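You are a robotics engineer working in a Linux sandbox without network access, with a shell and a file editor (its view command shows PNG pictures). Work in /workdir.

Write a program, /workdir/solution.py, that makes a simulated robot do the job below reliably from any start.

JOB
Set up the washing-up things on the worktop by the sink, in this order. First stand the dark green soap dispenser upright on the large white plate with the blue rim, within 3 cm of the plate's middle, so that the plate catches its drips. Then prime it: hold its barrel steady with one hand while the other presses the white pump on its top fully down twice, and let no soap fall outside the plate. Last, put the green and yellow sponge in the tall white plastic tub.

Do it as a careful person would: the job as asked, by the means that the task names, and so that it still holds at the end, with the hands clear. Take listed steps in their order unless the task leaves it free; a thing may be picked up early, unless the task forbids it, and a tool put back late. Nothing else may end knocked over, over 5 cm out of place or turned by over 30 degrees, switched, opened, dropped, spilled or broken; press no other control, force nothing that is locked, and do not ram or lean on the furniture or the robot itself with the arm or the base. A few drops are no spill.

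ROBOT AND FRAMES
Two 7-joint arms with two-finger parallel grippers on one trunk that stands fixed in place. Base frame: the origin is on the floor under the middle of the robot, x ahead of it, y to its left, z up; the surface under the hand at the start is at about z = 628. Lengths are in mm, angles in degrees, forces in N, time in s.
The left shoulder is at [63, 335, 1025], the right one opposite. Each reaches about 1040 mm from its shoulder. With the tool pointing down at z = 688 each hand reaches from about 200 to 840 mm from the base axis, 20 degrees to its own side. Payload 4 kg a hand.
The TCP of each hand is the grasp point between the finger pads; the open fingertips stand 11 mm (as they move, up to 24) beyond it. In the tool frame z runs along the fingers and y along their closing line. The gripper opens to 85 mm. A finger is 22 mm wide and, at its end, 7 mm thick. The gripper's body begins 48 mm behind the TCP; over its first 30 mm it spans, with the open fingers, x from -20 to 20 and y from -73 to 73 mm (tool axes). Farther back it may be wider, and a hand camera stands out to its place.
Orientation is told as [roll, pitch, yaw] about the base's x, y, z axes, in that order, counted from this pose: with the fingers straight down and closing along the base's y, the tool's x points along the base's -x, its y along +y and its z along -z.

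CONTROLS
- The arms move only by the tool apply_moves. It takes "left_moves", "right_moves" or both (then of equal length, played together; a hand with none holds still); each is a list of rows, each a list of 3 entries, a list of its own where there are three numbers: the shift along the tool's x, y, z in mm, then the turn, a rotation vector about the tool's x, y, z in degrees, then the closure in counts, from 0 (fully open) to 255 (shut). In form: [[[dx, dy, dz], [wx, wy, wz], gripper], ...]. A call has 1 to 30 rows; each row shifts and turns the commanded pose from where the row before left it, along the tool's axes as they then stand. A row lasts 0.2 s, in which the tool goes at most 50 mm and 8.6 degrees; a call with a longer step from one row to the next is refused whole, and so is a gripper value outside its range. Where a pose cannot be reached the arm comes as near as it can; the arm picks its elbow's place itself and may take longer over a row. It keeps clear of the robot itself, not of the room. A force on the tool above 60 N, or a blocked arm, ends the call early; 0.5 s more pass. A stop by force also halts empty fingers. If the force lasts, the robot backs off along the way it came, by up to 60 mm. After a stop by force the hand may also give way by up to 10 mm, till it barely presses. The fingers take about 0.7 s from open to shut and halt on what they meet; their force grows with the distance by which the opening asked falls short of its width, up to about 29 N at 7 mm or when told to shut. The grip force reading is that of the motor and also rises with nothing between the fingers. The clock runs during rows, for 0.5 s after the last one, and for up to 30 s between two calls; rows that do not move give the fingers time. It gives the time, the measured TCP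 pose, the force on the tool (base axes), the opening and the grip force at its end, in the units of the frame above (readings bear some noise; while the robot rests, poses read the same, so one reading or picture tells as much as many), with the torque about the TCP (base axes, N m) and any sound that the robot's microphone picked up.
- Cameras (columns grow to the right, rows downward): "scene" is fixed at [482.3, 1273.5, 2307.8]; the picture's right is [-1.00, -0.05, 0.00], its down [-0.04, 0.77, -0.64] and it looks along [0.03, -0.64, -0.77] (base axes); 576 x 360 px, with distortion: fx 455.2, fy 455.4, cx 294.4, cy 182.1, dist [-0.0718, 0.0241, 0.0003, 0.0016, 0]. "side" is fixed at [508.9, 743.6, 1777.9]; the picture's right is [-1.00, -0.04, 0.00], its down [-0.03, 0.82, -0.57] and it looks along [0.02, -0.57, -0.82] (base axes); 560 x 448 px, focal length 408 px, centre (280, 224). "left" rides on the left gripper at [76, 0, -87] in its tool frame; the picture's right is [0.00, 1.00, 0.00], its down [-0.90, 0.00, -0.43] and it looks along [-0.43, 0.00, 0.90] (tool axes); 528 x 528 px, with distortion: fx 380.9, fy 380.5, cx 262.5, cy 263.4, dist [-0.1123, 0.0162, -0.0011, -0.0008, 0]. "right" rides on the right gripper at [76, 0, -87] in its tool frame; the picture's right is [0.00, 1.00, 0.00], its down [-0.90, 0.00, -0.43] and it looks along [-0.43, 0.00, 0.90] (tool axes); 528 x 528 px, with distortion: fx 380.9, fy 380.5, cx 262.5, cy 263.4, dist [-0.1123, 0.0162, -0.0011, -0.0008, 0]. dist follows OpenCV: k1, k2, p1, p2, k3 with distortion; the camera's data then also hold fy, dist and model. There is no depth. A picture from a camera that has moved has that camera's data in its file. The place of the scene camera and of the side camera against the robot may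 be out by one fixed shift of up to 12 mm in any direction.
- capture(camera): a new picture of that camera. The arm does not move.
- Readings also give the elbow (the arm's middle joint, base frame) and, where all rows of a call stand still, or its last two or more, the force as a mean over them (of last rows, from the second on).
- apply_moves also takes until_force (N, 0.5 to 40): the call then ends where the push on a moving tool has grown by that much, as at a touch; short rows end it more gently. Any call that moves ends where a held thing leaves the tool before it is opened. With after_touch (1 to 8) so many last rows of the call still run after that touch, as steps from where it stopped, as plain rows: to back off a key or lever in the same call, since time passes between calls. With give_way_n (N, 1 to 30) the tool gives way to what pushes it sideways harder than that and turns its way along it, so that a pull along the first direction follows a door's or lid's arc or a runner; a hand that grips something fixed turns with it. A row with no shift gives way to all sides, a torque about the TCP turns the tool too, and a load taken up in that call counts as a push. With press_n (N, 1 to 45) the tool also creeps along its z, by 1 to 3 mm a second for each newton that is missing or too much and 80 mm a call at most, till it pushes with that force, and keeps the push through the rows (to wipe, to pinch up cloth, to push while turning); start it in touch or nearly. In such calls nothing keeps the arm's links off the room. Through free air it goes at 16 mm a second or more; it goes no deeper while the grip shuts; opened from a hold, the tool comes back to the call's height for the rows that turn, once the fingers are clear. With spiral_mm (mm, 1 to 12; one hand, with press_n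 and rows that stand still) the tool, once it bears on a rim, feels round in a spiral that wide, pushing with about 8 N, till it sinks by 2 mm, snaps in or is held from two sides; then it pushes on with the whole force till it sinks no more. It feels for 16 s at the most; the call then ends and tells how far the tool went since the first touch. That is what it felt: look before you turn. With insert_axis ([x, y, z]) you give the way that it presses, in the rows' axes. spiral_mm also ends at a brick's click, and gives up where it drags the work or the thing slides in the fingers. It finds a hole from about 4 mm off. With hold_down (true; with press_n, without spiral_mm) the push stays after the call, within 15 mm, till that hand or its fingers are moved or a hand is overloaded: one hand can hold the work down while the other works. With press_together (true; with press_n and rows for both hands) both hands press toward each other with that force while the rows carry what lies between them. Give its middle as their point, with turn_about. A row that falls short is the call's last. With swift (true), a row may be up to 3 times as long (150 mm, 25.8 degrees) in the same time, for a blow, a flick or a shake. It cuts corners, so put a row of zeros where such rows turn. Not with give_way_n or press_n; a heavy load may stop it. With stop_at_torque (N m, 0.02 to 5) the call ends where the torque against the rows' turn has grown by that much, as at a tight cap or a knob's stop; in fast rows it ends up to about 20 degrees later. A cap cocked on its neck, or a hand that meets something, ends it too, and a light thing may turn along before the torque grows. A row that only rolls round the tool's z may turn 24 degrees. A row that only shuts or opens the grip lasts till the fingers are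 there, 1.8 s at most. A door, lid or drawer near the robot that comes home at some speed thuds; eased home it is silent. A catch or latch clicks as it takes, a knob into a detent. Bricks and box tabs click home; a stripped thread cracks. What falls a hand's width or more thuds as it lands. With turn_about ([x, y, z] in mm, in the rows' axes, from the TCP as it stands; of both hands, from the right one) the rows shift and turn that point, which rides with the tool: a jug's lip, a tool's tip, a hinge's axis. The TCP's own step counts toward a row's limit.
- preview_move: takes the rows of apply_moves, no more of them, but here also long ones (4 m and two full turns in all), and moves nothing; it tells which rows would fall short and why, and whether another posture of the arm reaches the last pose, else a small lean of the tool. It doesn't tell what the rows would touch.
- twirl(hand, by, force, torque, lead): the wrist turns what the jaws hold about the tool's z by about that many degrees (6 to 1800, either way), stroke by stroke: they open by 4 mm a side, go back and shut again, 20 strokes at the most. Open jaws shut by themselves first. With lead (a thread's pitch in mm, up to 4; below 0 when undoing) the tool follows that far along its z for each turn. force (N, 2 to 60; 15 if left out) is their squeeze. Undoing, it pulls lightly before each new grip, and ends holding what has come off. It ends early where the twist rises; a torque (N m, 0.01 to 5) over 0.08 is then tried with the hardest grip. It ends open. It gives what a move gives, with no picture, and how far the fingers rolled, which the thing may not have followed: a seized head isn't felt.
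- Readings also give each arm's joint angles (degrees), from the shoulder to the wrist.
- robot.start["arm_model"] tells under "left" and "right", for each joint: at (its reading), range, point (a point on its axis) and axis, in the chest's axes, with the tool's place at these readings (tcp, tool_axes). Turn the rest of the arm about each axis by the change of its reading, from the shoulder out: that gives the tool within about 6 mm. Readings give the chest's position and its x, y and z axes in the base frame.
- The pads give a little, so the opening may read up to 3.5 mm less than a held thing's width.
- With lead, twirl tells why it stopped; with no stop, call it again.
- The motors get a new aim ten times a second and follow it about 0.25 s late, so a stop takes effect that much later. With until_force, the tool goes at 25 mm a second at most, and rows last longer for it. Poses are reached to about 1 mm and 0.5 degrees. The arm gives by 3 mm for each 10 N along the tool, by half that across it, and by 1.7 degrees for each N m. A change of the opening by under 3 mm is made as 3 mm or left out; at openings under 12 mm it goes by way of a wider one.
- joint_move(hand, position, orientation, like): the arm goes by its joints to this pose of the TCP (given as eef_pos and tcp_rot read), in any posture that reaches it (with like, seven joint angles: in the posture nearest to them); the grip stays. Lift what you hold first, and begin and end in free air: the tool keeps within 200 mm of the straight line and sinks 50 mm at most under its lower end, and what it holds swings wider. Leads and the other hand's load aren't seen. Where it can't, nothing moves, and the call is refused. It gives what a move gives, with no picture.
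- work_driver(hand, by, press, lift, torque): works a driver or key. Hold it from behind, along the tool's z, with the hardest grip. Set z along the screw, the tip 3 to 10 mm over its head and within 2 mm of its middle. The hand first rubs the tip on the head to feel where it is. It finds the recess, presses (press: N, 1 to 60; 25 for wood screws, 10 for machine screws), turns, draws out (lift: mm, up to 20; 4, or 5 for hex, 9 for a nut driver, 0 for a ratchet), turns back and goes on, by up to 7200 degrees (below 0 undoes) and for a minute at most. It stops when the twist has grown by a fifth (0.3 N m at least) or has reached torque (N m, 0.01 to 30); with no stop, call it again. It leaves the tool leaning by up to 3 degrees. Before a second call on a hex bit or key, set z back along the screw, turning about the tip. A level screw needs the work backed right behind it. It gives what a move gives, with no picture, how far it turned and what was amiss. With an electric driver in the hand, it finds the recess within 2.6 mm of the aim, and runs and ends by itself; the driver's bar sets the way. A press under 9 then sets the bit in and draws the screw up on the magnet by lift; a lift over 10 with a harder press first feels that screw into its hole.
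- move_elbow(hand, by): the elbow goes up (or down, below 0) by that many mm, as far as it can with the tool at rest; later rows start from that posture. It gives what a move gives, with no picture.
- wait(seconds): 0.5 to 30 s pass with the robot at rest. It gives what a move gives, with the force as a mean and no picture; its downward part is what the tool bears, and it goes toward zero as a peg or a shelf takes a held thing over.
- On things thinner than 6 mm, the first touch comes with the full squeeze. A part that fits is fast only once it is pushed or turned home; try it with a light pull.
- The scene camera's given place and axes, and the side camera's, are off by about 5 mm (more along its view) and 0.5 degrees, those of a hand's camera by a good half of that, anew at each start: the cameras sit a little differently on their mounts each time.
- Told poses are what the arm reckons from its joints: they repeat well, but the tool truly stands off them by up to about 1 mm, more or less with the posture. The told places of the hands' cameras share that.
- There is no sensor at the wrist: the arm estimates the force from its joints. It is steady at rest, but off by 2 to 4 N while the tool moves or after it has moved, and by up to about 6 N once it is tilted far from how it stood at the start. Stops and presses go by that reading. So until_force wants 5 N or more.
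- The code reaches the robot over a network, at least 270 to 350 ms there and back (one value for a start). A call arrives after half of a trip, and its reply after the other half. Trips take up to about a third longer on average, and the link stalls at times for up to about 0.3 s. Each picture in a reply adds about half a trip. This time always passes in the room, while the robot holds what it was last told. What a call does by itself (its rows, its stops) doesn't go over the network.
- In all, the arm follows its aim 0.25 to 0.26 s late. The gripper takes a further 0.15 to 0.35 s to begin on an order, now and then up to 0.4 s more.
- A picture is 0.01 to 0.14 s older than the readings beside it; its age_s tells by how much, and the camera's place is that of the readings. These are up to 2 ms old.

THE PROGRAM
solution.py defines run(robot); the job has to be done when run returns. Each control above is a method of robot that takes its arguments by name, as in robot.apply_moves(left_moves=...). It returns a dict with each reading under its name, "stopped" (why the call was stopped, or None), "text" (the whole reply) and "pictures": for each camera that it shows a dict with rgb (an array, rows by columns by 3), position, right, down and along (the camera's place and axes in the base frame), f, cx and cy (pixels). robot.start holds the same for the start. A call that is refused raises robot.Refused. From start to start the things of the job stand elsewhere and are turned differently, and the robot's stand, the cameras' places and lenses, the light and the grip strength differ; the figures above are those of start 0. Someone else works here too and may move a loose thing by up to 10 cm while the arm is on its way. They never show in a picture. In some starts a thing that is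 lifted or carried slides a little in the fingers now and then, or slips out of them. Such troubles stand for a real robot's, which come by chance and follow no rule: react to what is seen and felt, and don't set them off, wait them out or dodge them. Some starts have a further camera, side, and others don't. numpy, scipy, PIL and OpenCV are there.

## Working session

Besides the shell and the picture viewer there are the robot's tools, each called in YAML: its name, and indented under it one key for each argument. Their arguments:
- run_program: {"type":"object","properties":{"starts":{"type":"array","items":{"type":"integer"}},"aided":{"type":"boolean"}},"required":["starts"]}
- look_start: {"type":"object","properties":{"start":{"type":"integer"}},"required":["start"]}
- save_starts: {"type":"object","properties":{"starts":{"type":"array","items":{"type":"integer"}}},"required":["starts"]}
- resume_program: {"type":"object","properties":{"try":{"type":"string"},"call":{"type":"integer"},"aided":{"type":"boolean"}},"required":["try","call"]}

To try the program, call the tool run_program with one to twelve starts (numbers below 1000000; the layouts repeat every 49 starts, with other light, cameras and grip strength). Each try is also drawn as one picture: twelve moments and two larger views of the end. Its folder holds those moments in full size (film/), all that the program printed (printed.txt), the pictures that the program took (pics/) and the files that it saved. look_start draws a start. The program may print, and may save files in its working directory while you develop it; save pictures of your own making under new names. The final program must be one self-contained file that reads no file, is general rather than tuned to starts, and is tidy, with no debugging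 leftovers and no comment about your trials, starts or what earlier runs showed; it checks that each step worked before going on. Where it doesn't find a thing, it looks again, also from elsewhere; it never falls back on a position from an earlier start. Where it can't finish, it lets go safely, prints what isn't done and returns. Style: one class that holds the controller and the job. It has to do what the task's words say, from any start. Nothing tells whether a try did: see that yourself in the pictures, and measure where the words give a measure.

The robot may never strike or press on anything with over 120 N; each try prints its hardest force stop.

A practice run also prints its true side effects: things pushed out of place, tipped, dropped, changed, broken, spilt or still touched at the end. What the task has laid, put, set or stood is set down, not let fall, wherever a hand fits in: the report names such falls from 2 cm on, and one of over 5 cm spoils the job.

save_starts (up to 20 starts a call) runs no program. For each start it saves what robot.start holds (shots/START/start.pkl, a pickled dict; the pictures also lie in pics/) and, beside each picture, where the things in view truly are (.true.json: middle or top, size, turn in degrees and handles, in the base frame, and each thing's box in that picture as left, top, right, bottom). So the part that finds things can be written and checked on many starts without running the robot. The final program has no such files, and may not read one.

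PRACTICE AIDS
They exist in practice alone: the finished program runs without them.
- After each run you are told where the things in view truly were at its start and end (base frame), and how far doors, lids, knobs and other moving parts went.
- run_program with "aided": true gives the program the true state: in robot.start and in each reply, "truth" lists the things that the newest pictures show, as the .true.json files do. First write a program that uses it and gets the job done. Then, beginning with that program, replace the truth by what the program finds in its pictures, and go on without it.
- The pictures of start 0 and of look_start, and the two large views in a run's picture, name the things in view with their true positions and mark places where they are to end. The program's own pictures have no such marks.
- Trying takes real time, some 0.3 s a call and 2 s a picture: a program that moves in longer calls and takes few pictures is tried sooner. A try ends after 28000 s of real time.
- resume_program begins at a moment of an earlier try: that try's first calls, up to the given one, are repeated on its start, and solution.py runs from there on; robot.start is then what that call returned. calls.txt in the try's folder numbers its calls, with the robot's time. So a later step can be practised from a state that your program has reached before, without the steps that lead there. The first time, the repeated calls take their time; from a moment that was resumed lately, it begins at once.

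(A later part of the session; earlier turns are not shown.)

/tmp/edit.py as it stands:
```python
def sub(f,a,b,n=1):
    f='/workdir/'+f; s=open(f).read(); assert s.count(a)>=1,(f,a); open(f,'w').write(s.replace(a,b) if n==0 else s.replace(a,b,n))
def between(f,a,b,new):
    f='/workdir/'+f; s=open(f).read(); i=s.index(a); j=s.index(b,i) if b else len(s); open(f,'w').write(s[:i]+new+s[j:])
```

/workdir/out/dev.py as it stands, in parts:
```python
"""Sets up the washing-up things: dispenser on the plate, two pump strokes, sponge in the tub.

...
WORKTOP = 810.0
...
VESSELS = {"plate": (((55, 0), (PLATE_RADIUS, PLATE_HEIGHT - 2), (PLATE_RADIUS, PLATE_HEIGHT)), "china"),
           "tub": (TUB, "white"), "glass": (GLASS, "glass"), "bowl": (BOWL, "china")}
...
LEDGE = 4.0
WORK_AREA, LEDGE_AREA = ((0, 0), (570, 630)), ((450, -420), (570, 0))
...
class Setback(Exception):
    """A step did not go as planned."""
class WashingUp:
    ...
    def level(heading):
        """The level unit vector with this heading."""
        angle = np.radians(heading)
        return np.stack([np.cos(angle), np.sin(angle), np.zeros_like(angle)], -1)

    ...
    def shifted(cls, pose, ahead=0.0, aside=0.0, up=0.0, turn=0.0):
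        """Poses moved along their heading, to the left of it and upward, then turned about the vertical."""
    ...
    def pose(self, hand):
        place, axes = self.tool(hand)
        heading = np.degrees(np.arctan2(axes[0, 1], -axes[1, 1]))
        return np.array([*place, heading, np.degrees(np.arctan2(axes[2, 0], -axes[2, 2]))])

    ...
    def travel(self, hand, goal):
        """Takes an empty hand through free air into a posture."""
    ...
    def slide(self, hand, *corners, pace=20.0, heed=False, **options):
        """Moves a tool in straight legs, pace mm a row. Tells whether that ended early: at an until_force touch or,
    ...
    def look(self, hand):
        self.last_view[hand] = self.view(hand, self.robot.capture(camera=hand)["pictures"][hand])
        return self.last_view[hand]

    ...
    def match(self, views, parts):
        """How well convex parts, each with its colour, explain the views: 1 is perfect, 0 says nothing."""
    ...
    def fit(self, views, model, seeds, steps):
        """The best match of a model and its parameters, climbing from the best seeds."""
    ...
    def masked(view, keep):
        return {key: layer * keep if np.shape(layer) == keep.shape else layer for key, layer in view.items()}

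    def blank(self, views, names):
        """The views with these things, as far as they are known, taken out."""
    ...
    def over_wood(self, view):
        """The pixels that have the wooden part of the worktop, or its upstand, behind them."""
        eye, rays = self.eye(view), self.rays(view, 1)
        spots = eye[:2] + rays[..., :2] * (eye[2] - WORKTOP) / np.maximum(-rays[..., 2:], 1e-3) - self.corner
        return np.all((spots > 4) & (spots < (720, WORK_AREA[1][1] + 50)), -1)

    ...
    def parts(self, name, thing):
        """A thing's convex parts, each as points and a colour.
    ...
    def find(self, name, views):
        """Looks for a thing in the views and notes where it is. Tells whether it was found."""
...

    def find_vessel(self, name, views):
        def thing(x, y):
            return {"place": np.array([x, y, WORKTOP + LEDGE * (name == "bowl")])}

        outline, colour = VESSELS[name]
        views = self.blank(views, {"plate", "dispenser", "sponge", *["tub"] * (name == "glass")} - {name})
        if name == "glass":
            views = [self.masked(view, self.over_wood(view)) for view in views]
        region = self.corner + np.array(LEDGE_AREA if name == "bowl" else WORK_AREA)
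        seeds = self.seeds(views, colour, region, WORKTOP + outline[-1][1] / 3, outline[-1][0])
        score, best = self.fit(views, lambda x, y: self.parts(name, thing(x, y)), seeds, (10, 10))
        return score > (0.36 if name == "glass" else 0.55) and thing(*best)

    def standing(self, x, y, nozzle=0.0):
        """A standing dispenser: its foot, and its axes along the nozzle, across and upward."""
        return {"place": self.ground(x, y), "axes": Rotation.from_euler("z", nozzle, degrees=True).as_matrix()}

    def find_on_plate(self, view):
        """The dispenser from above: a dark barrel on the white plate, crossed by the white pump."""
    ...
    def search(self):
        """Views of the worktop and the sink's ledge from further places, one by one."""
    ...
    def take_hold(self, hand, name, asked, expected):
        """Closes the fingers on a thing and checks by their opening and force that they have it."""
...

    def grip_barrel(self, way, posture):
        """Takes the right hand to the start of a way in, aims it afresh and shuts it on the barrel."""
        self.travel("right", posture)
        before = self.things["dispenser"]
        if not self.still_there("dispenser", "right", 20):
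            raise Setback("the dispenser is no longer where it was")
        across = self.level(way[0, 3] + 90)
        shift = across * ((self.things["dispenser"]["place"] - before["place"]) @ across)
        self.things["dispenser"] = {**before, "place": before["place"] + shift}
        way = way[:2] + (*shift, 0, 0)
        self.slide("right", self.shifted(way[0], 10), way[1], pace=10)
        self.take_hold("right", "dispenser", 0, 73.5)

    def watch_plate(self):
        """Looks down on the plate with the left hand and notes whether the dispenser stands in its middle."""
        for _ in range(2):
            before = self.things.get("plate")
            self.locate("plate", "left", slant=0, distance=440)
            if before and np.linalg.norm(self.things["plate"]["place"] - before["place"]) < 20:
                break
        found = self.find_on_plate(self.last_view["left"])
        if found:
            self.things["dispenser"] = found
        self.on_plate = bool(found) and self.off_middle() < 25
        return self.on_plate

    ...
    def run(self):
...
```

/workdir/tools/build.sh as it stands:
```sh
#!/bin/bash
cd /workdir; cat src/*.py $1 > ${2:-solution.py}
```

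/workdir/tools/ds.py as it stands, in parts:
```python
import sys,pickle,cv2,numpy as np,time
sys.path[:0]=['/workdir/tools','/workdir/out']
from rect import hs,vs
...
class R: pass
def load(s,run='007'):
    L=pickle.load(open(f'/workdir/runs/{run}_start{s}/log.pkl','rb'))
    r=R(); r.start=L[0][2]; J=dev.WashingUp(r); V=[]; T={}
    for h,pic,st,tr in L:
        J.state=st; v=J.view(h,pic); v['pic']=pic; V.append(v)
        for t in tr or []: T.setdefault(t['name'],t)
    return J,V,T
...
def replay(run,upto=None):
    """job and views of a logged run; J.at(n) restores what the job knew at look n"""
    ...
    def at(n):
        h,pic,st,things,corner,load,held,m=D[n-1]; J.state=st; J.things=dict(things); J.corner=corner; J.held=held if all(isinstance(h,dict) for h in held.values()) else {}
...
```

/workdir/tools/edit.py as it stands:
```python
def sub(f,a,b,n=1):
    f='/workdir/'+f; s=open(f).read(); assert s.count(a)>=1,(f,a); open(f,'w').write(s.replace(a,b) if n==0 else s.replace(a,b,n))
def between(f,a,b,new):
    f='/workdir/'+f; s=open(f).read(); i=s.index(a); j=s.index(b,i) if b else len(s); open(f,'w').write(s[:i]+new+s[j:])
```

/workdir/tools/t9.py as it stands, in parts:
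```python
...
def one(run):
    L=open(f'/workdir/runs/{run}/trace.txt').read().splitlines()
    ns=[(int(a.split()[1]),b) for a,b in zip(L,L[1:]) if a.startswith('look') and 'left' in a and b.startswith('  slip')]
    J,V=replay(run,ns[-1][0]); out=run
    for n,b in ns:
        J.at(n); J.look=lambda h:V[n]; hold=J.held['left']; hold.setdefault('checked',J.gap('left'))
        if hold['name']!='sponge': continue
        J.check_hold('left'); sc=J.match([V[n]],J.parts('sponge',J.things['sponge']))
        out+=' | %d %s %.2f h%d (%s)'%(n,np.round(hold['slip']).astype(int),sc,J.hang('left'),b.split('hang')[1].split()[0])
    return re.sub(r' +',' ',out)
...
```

View /workdir/out/a.png

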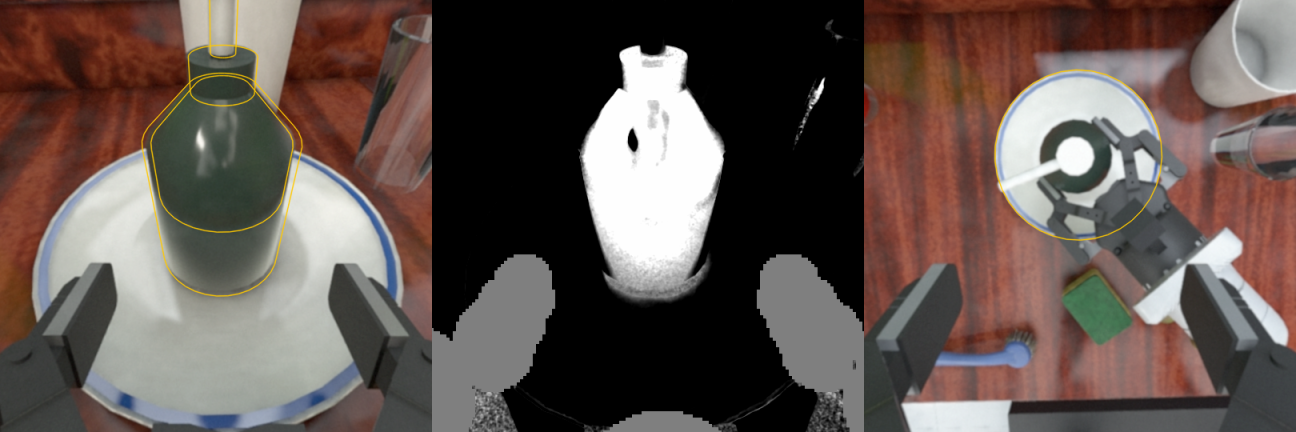

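```bash
cd /workdir; cat > tools/t13.py <<'EOF'
import sys,re,os; sys.path.insert(0,'/workdir/tools')
from ds import *
from multiprocessing import Pool
def one(run):
    out=[]
    L=open(f'/workdir/runs/{run}/trace.txt').read().splitlines()
    ns=[]
    for i,l in enumerate(L[:-2]):
        m=re.match(r'look (\d+) right',l)
        if m and 'find dispenser' in L[i+1] and 'grip_barrel/travel' in L[i-1]: ns.append((int(m[1]),L[i+1],'RECOVER' in L[i+2]))
    if not ns: return out
    J,V=replay(run,max(n for n,_,_ in ns))
    for n,l,rec in ns:
        J.at(n); b=J.things['dispenser']['place']; h=J.pose('right')[3]; A=np.array([J.level(h)[:2],J.level(h+90)[:2]])
        old=np.array(re.search(r'\[(.*?)\]',l)[1].split(),float)[:2]; sc=re.findall(r'\[(.*?)\]',l)[1]
        s,p=J.fit([V[n]],lambda x,y:J.parts('dispenser',J.standing(x,y))[:3],[b[:2]],(6,6))
        d=A@(p-b[:2]) if p is not None else np.array([99,99.])
        o=A@(old-b[:2])
        out.append((run[:3]+'_'+run[9:],n,'P' if b[2]>816 else 'L',round(s,2),d.round(1),o.round(1),sc[:10],'REC' if rec else ''))
    return out
runs=[r for r in sorted(os.listdir('/workdir/runs')) if r[:3] in('021','022','023','024','025','027','028') and os.path.exists(f'/workdir/runs/{r}/trace.txt')]
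with Pool(os.cpu_count()) as P: R=[x for o in P.map(one,runs) for x in o]
pickle.dump(R,open('/workdir/out/t13.pkl','wb'))
for kind in 'LP':
    G=[r for r in R if r[2]==kind and not r[7]]
    D=np.array([r[4] for r in G]); O=np.array([r[5] for r in G]); S=np.array([r[3] for r in G])
    print(kind,len(G),'score',np.percentile(S,[0,5,50]).round(2).tolist(),'dark',np.median(D,0),D.std(0),'full',np.median(O,0),O.std(0))
for r in R:
    if r[7] or r[3]<0.75 or abs(r[4][1]-r[5][1])>1.5 or abs(r[4][0])>10: print(*r)
EOF
nproc; time python tools/t13.py
```

```text
2
L 64 score [0.78, 0.8, 0.84] dark [-1.1 -0.3] [1.4 0.9] full [ 3.1 -0.4] [2.1 1. ]
P 62 score [0.63, 0.73, 0.84] dark [-1.2 -0.4] [2.4 1.2] full [ 1.8 -0.4] [2.9 1.9]
021_216 9 L 0.33 [ 2.1 -0.1] [  7.3 -30.6] 0., 0., 1. REC
021_221 15 P 0.7 [ 1.8 -0.2] [ 1.4 -0.5] -0.,  0.,  
023_230 15 P 0.63 [ 0.  -1.7] [11.5 -0.1] 0., 0., 1. 
024_270 9 L 0.0 [99. 99.] [-12.1 -58. ] 0.84, 0.84 REC
024_270 20 P 0.68 [ 1.8 -1. ] [ 7.8 -2. ] 0.62, 0.62 
024_276 9 L 0.32 [-7.1  1.1] [-5.7 30.3] 0.78, 0.8 REC
024_288 16 P 0.87 [-2.5 -1. ] [36.1  0.7] 0.6, 0.62 REC
025_331 9 L 0.85 [-18.4  22.6] [-19.   22.2] 0.73, 0.8 REC
025_348 15 P 0.85 [ 2.1 -1.5] [-0.  0.] 0.46, 0.46 REC
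028_1012 15 P 0.89 [1.5 0.5] [17.6 11.7] 0.47, 0.52 REC
028_1012 17 P 0.89 [1.5 0.6] [18.6 11.2] 0.47, 0.52 REC
028_1012 19 P 0.89 [2.1 1.1] [19.5 12.3] 0.47, 0.52 REC
028_1012 21 P 0.89 [1.  0.1] [15.9 11.1] 0.47, 0.52 
028_1014 16 P 0.73 [-0.5 -0.8] [ 1.2 -0.7] 0.75, 0.75 
real	1m38.639s
user	3m1.705s
sys	0m3.758s
```

```bash
cd /workdir/tools; cat > e.py <<'EOF'
from edit import *
between('src/50_job.py','    def grip_barrel(self, way, posture):','    def watch_plate(self):','''    def grip_barrel(self, way, posture):
        """Takes the right hand to the start of a way in, aims it afresh at the dark barrel and shuts it on that."""
        self.travel("right", posture)
        before, view, across = self.things["dispenser"], self.look("right"), self.level(way[0, 3] + 90)
        score, spot = self.fit([view], lambda x, y: self.parts("dispenser", self.standing(x, y))[:3],
                               [before["place"][:2]], (6, 6))
        if score < 0.5 or np.linalg.norm(spot - before["place"][:2]) > 12:
            self.find("dispenser", [view])
            raise Setback("the dispenser is no longer where it was")
        shift = across * ((spot - before["place"][:2]) @ across[:2])
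        self.things["dispenser"] = {**before, "place": before["place"] + shift}
        way = way[:2] + (*shift, 0, 0)
        self.slide("right", self.shifted(way[0], 10), way[1], pace=10)
        self.take_hold("right", "dispenser", 0, 73.5)

''')
between('src/45_find.py','    def find_vessel(self, name, views):','    def standing(self','''    def find_vessel(self, name, views):
        """A round thing: near where it was last seen, and failing that anywhere it could stand."""
        def thing(x, y):
            return {"place": np.array([x, y, WORKTOP + LEDGE * (name == "bowl")])}

        outline, colour = VESSELS[name]
        views = self.blank(views, {"plate", "dispenser", "sponge", "tub"} - {name})
        if name == "glass":
            views = [self.masked(view, self.over_wood(view)) for view in views]
        region = self.corner + np.array(LEDGE_AREA if name == "bowl" else WORK_AREA)
        last = [self.things[name]["place"][:2]] if name in self.things else []
        for seeds in (last, self.seeds(views, colour, region, WORKTOP + outline[-1][1] / 3, outline[-1][0])):
            score, best = self.fit(views, lambda x, y: self.parts(name, thing(x, y)), seeds, (10, 10))
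            if score > (0.36 if name == "glass" else 0.55):
                return thing(*best)
        return None

''')
EOF
python e.py; cd ..; tools/build.sh "" out/dev.py; awk 'length>120' src/*.py | wc -l
python - <<'EOF'
import pickle,numpy as np
R=pickle.load(open('/workdir/out/t13.pkl','rb'))
print(sorted(round(float(np.linalg.norm(r[4])),1) for r in R)[-10:])
EOF
cat > tools/t14.py <<'EOF'
import sys,re,os; sys.path.insert(0,'/workdir/tools')
from ds import *
from multiprocessing import Pool
def one(run):
    out=[]
    L=open(f'/workdir/runs/{run}/trace.txt').read().splitlines()
    ns=[];survey=None;n=0
    for i,l in enumerate(L[:-2]):
        m=re.match(r'look (\d+)',l)
        if m: n=int(m[1])
        f=re.match(r'  find (plate|tub|bowl|glass) (\w+) (\[.*?\]|None) (\[.*?\])',l)
        if f:
            survey=survey or n
            ns.append((n,f[1],f[2]=='True',None if f[3]=='None' else np.array(f[3][1:-1].split(),float),f[4]))
    J,V=replay(run); f0=J.fit; S=[]
    def fit(*a):
        r=f0(*a); S.append(round(r[0],2)); return r
    J.fit=fit
    for n,name,ok,p,sc in ns:
        if n==survey:
            if name!='bowl': continue
            J.at(n+1); J.things.pop('bowl',None); J.things.pop('glass',None); views=[V[k] for k in range(1,n+1)]
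        else: J.at(n); views=[V[n]]
        S.clear(); t=J.find_vessel(name,views)
        d=np.linalg.norm(t['place']-p) if t and ok else -1
        out.append((run,n,name,ok,bool(t),round(float(d),1),sc,list(map(float,S))))
    return out
runs=[r for r in sorted(os.listdir('/workdir/runs')) if r[:3] in('023','024','025','027','028') and os.path.exists(f'/workdir/runs/{r}/trace.txt')]
with Pool(os.cpu_count()) as P: R=[x for o in P.map(one,runs) for x in o]
print(len(R))
for r in R:
    if r[3]!=r[4] or r[5]>3 or not r[4] or (r[2]!='bowl' and len(r[7])>1): print(*r)
EOF
time python tools/t14.py
```

```text
0
[4.0, 5.1, 5.5, 5.5, 5.6, 6.5, 6.6, 7.2, 29.1, 140.0]
407
024_start244 28 tub False True -1.0 [0.3] [0.67]
024_start254 27 tub False False -1.0 [0.44] [0.42, 0.44]
024_start254 29 tub False True -1.0 [0.4] [0.56]
024_start276 33 tub False True -1.0 [0.46] [0.74]
024_start276 35 tub False True -1.0 [0.31] [0.6]
024_start276 36 tub False False -1.0 [0.5] [0.0, 0.5]
024_start276 37 tub False False -1.0 [0.5] [0.0, 0.39]
024_start282 28 tub False True -1.0 [0.48] [0.86]
024_start282 30 tub False True -1.0 [0.26] [0.59]
024_start282 31 tub False False -1.0 [0.51] [0.0, 0.51]
024_start282 32 tub False True -1.0 [0.51] [0.0, 0.61]
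024_start284 29 tub False True -1.0 [0.34] [0.76]
024_start288 31 tub False True -1.0 [0.47] [0.74]
024_start291 29 tub False True -1.0 [0.47] [0.58]
024_start291 31 tub False True -1.0 [0.32] [0.62]
024_start291 32 tub False True -1.0 [0.3] [0.57]
024_start291 33 tub False False -1.0 [0.45] [0.0, 0.46]
025_start299 30 tub False True -1.0 [0.3] [0.64]
025_start325 28 tub False True -1.0 [0.0] [0.74]
025_start325 40 tub False True -1.0 [0.45] [0.89]
025_start325 42 tub False False -1.0 [0.53] [0.53, 0.53]
025_start325 43 tub False False -1.0 [0.36] [0.0, 0.36]
025_start325 44 tub False False -1.0 [0.52] [0.0, 0.48]
025_start331 34 tub False True -1.0 [0.26] [0.61]
025_start331 35 tub False False -1.0 [0.47] [0.0, 0.47]
025_start331 36 tub False False -1.0 [0.46] [0.0, 0.53]
025_start340 30 tub False True -1.0 [0.33] [0.64]
025_start397 28 tub False True -1.0 [0.49] [0.68]
025_start438 30 tub False True -1.0 [0.0] [0.71]
025_start438 32 tub False True -1.0 [0.31] [0.57]
025_start438 33 tub False True -1.0 [0.25] [0.59]
025_start438 34 tub False False -1.0 [0.33] [0.28, 0.34]
027_start1004 27 tub True True 151.7 [0.57] [0.57]
027_start1004 28 tub True True 0.0 [0.9] [0.0, 0.9]
027_start1004 33 tub True True 151.3 [0.57] [0.59]
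027_start1004 34 tub True True 0.0 [0.9] [0.0, 0.9]
027_start1004 39 tub False True -1.0 [0.52] [0.56]
028_start1004 27 tub True True 145.8 [0.56] [0.59]
028_start1015 27 tub False True -1.0 [0.47] [0.61]
028_start1016 27 tub False True -1.0 [0.44] [0.55]
028_start1016 29 tub False True -1.0 [0.48] [0.63]
028_start1016 30 tub False False -1.0 [0.5] [0.44, 0.5]
028_start1016 31 tub False False -1.0 [0.5] [0.53, 0.4]
028_start1020 30 tub False True -1.0 [0.33] [0.71]
028_start1022 11 plate True True 280.9 [0.63] [0.61]
028_start1022 13 plate True True 0.3 [0.89] [0.09, 0.89]
real	2m14.023s
user	4m6.638s
sys	0m4.432s
```

```bash
cd /workdir/tools; cat > e.py <<'EOF'
from edit import *
between('src/45_find.py','    def find_vessel(self, name, views):','    def standing(self','''    def find_vessel(self, name, views):
        """A round thing. A fair match where it was last seen goes before a slightly better one elsewhere."""
        def thing(x, y):
            return {"place": np.array([x, y, WORKTOP + LEDGE * (name == "bowl")])}

        def fitted(seeds):
            return self.fit(views, lambda x, y: self.parts(name, thing(x, y)), seeds, (10, 10))

        (outline, colour), enough = VESSELS[name], 0.36 if name == "glass" else 0.55
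        views = self.blank(views, {"plate", "dispenser", "sponge", "tub"} - {name})
        if name == "glass":
            views = [self.masked(view, self.over_wood(view)) for view in views]
        region = self.corner + np.array(LEDGE_AREA if name == "bowl" else WORK_AREA)
        anywhere = fitted(self.seeds(views, colour, region, WORKTOP + outline[-1][1] / 3, outline[-1][0]))
        nearby = fitted([self.things[name]["place"][:2]] if name in self.things else [])
        score, best = nearby if nearby[0] > max(enough, anywhere[0] - 0.1) else anywhere
        return score > enough and thing(*best)

''')
EOF
python e.py; cd ..; tools/build.sh "" out/dev.py; awk 'length>120' src/*.py | wc -l
sed -i 's/d=np.linalg.norm(t\[.place.\]-p) if t and ok else -1/d=np.linalg.norm(t["place"]-p) if t and p is not None else -1/; s/    if r\[3\]!=r\[4\] or r\[5\]>3 or not r\[4\].*/    if (r[3] and not r[4]) or r[5]>3: print(*r)/' tools/t14.py; echo "print(sum(r[4] and not r[3] for r in R), 'newly found', sum(not r[4] for r in R), 'not found')" >> tools/t14.py; python tools/t14.py; grep -n "find tub\|find sponge\|^look\|RECOVER" runs/025_start325/trace.txt | tail -22 | cut -c1-100
```

```text
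0
407
024_start282 32 tub False True 706.6 [0.51] [0.61, 0.0]
024_start291 29 tub False True 7.5 [0.47] [0.47, 0.58]
024_start291 31 tub False True 3.3 [0.32] [0.32, 0.62]
024_start291 32 tub False True 6.1 [0.3] [0.3, 0.57]
027_start1004 27 tub True True 151.7 [0.57] [0.57, 0.57]
027_start1004 33 tub True True 151.3 [0.57] [0.57, 0.59]
028_start1004 27 tub True True 145.8 [0.56] [0.56, 0.59]
028_start1022 11 plate True True 280.9 [0.63] [0.55, 0.61]
26 newly found 13 not found
206:look 34 left
215:look 35 left
216:  find tub True [808.7 -42.5 810. ] [0.74] 
218:look 36 left
219:  find sponge True [669.3  65.2 856.5] [0.46, 0.6, 0.67] (0, array([1., 0., 0.]))
222:look 37 left
223:  find sponge True [670.   63.4 856.5] [0.59, 0.58, 0.88] (0, array([1., 0., 0.]))
228:look 38 left
232:look 39 left
234:look 40 left
235:  find tub False [808.7 -42.5 810. ] [0.45] 
236:look 41 right
237:  find tub True [810.7 -43.1 810. ] [0.77] 
247:look 42 left
248:  find tub False [808.7 -42.5 810. ] [0.53] 
250:look 43 left
251:  find tub False [808.7 -42.5 810. ] [0.36] 
253:look 44 left
254:  find tub False [808.7 -42.5 810. ] [0.52] 
256:look 45 left
257:  find tub True [806.9 -41.6 810. ] [0.86] 
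260:look 46 left
```

```bash
cd /workdir/tools; cat > e.py <<'EOF'
from edit import *
between('src/45_find.py','    def find_vessel(self, name, views):','    def standing(self','''    def find_vessel(self, name, views):
        """A round thing. The farther from where it was last seen, the better it has to match."""
        def thing(x, y):
            return {"place": np.array([x, y, WORKTOP + LEDGE * (name == "bowl")])}

        outline, colour = VESSELS[name]
        views = self.blank(views, {"plate", "dispenser", "sponge", "tub"} - {name})
        if name == "glass":
            views = [self.masked(view, self.over_wood(view)) for view in views]
        region = self.corner + np.array(LEDGE_AREA if name == "bowl" else WORK_AREA)
        last = [self.things[name]["place"][:2]] if name in self.things else []
        found, to_beat = None, 0.36 if name == "glass" else 0.55
        for seeds in (last, self.seeds(views, colour, region, WORKTOP + outline[-1][1] / 3, outline[-1][0])):
            score, best = self.fit(views, lambda x, y: self.parts(name, thing(x, y)), seeds, (10, 10))
            if last and best is not None:
                score -= min(np.linalg.norm(best - last[0]) / 1000, 0.17)
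            if score > to_beat:
                found, to_beat = thing(*best), score
        return found

''')
EOF
python e.py; cd ..; tools/build.sh "" out/dev.py; awk 'length>120' src/*.py | wc -l; python tools/t14.py; grep -n "def grip_barrel" -A14 src/50_job.py | head -20
```

```text
0
407
024_start291 29 tub False True 7.5 [0.47] [0.58, 0.47]
024_start291 31 tub False True 3.3 [0.32] [0.62, 0.32]
024_start291 32 tub False True 6.1 [0.3] [0.57, 0.3]
027_start1004 27 tub True True 151.7 [0.57] [0.57, 0.57]
027_start1004 33 tub True True 151.3 [0.57] [0.59, 0.57]
028_start1004 27 tub True True 145.8 [0.56] [0.59, 0.56]
028_start1022 11 plate True True 280.9 [0.63] [0.61, 0.55]
24 newly found 15 not found
235:    def grip_barrel(self, way, posture):
236-        """Takes the right hand to the start of a way in, aims it afresh at the dark barrel and shuts it on that."""
237-        self.travel("right", posture)
238-        before, view, across = self.things["dispenser"], self.look("right"), self.level(way[0, 3] + 90)
239-        score, spot = self.fit([view], lambda x, y: self.parts("dispenser", self.standing(x, y))[:3],
240-                               [before["place"][:2]], (6, 6))
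241-        if score < 0.5 or np.linalg.norm(spot - before["place"][:2]) > 12:
242-            self.find("dispenser", [view])
243-            raise Setback("the dispenser is no longer where it was")
244-        shift = across * ((spot - before["place"][:2]) @ across[:2])
245-        self.things["dispenser"] = {**before, "place": before["place"] + shift}
246-        way = way[:2] + (*shift, 0, 0)
247-        self.slide("right", self.shifted(way[0], 10), way[1], pace=10)
248-        self.take_hold("right", "dispenser", 0, 73.5)
249-
```

```bash
cd /workdir; tools/build.sh tools/dbg.py; md5sum solution.py
```

```text
818ff02aa9f98be0f2f88541027d1539  solution.py
```

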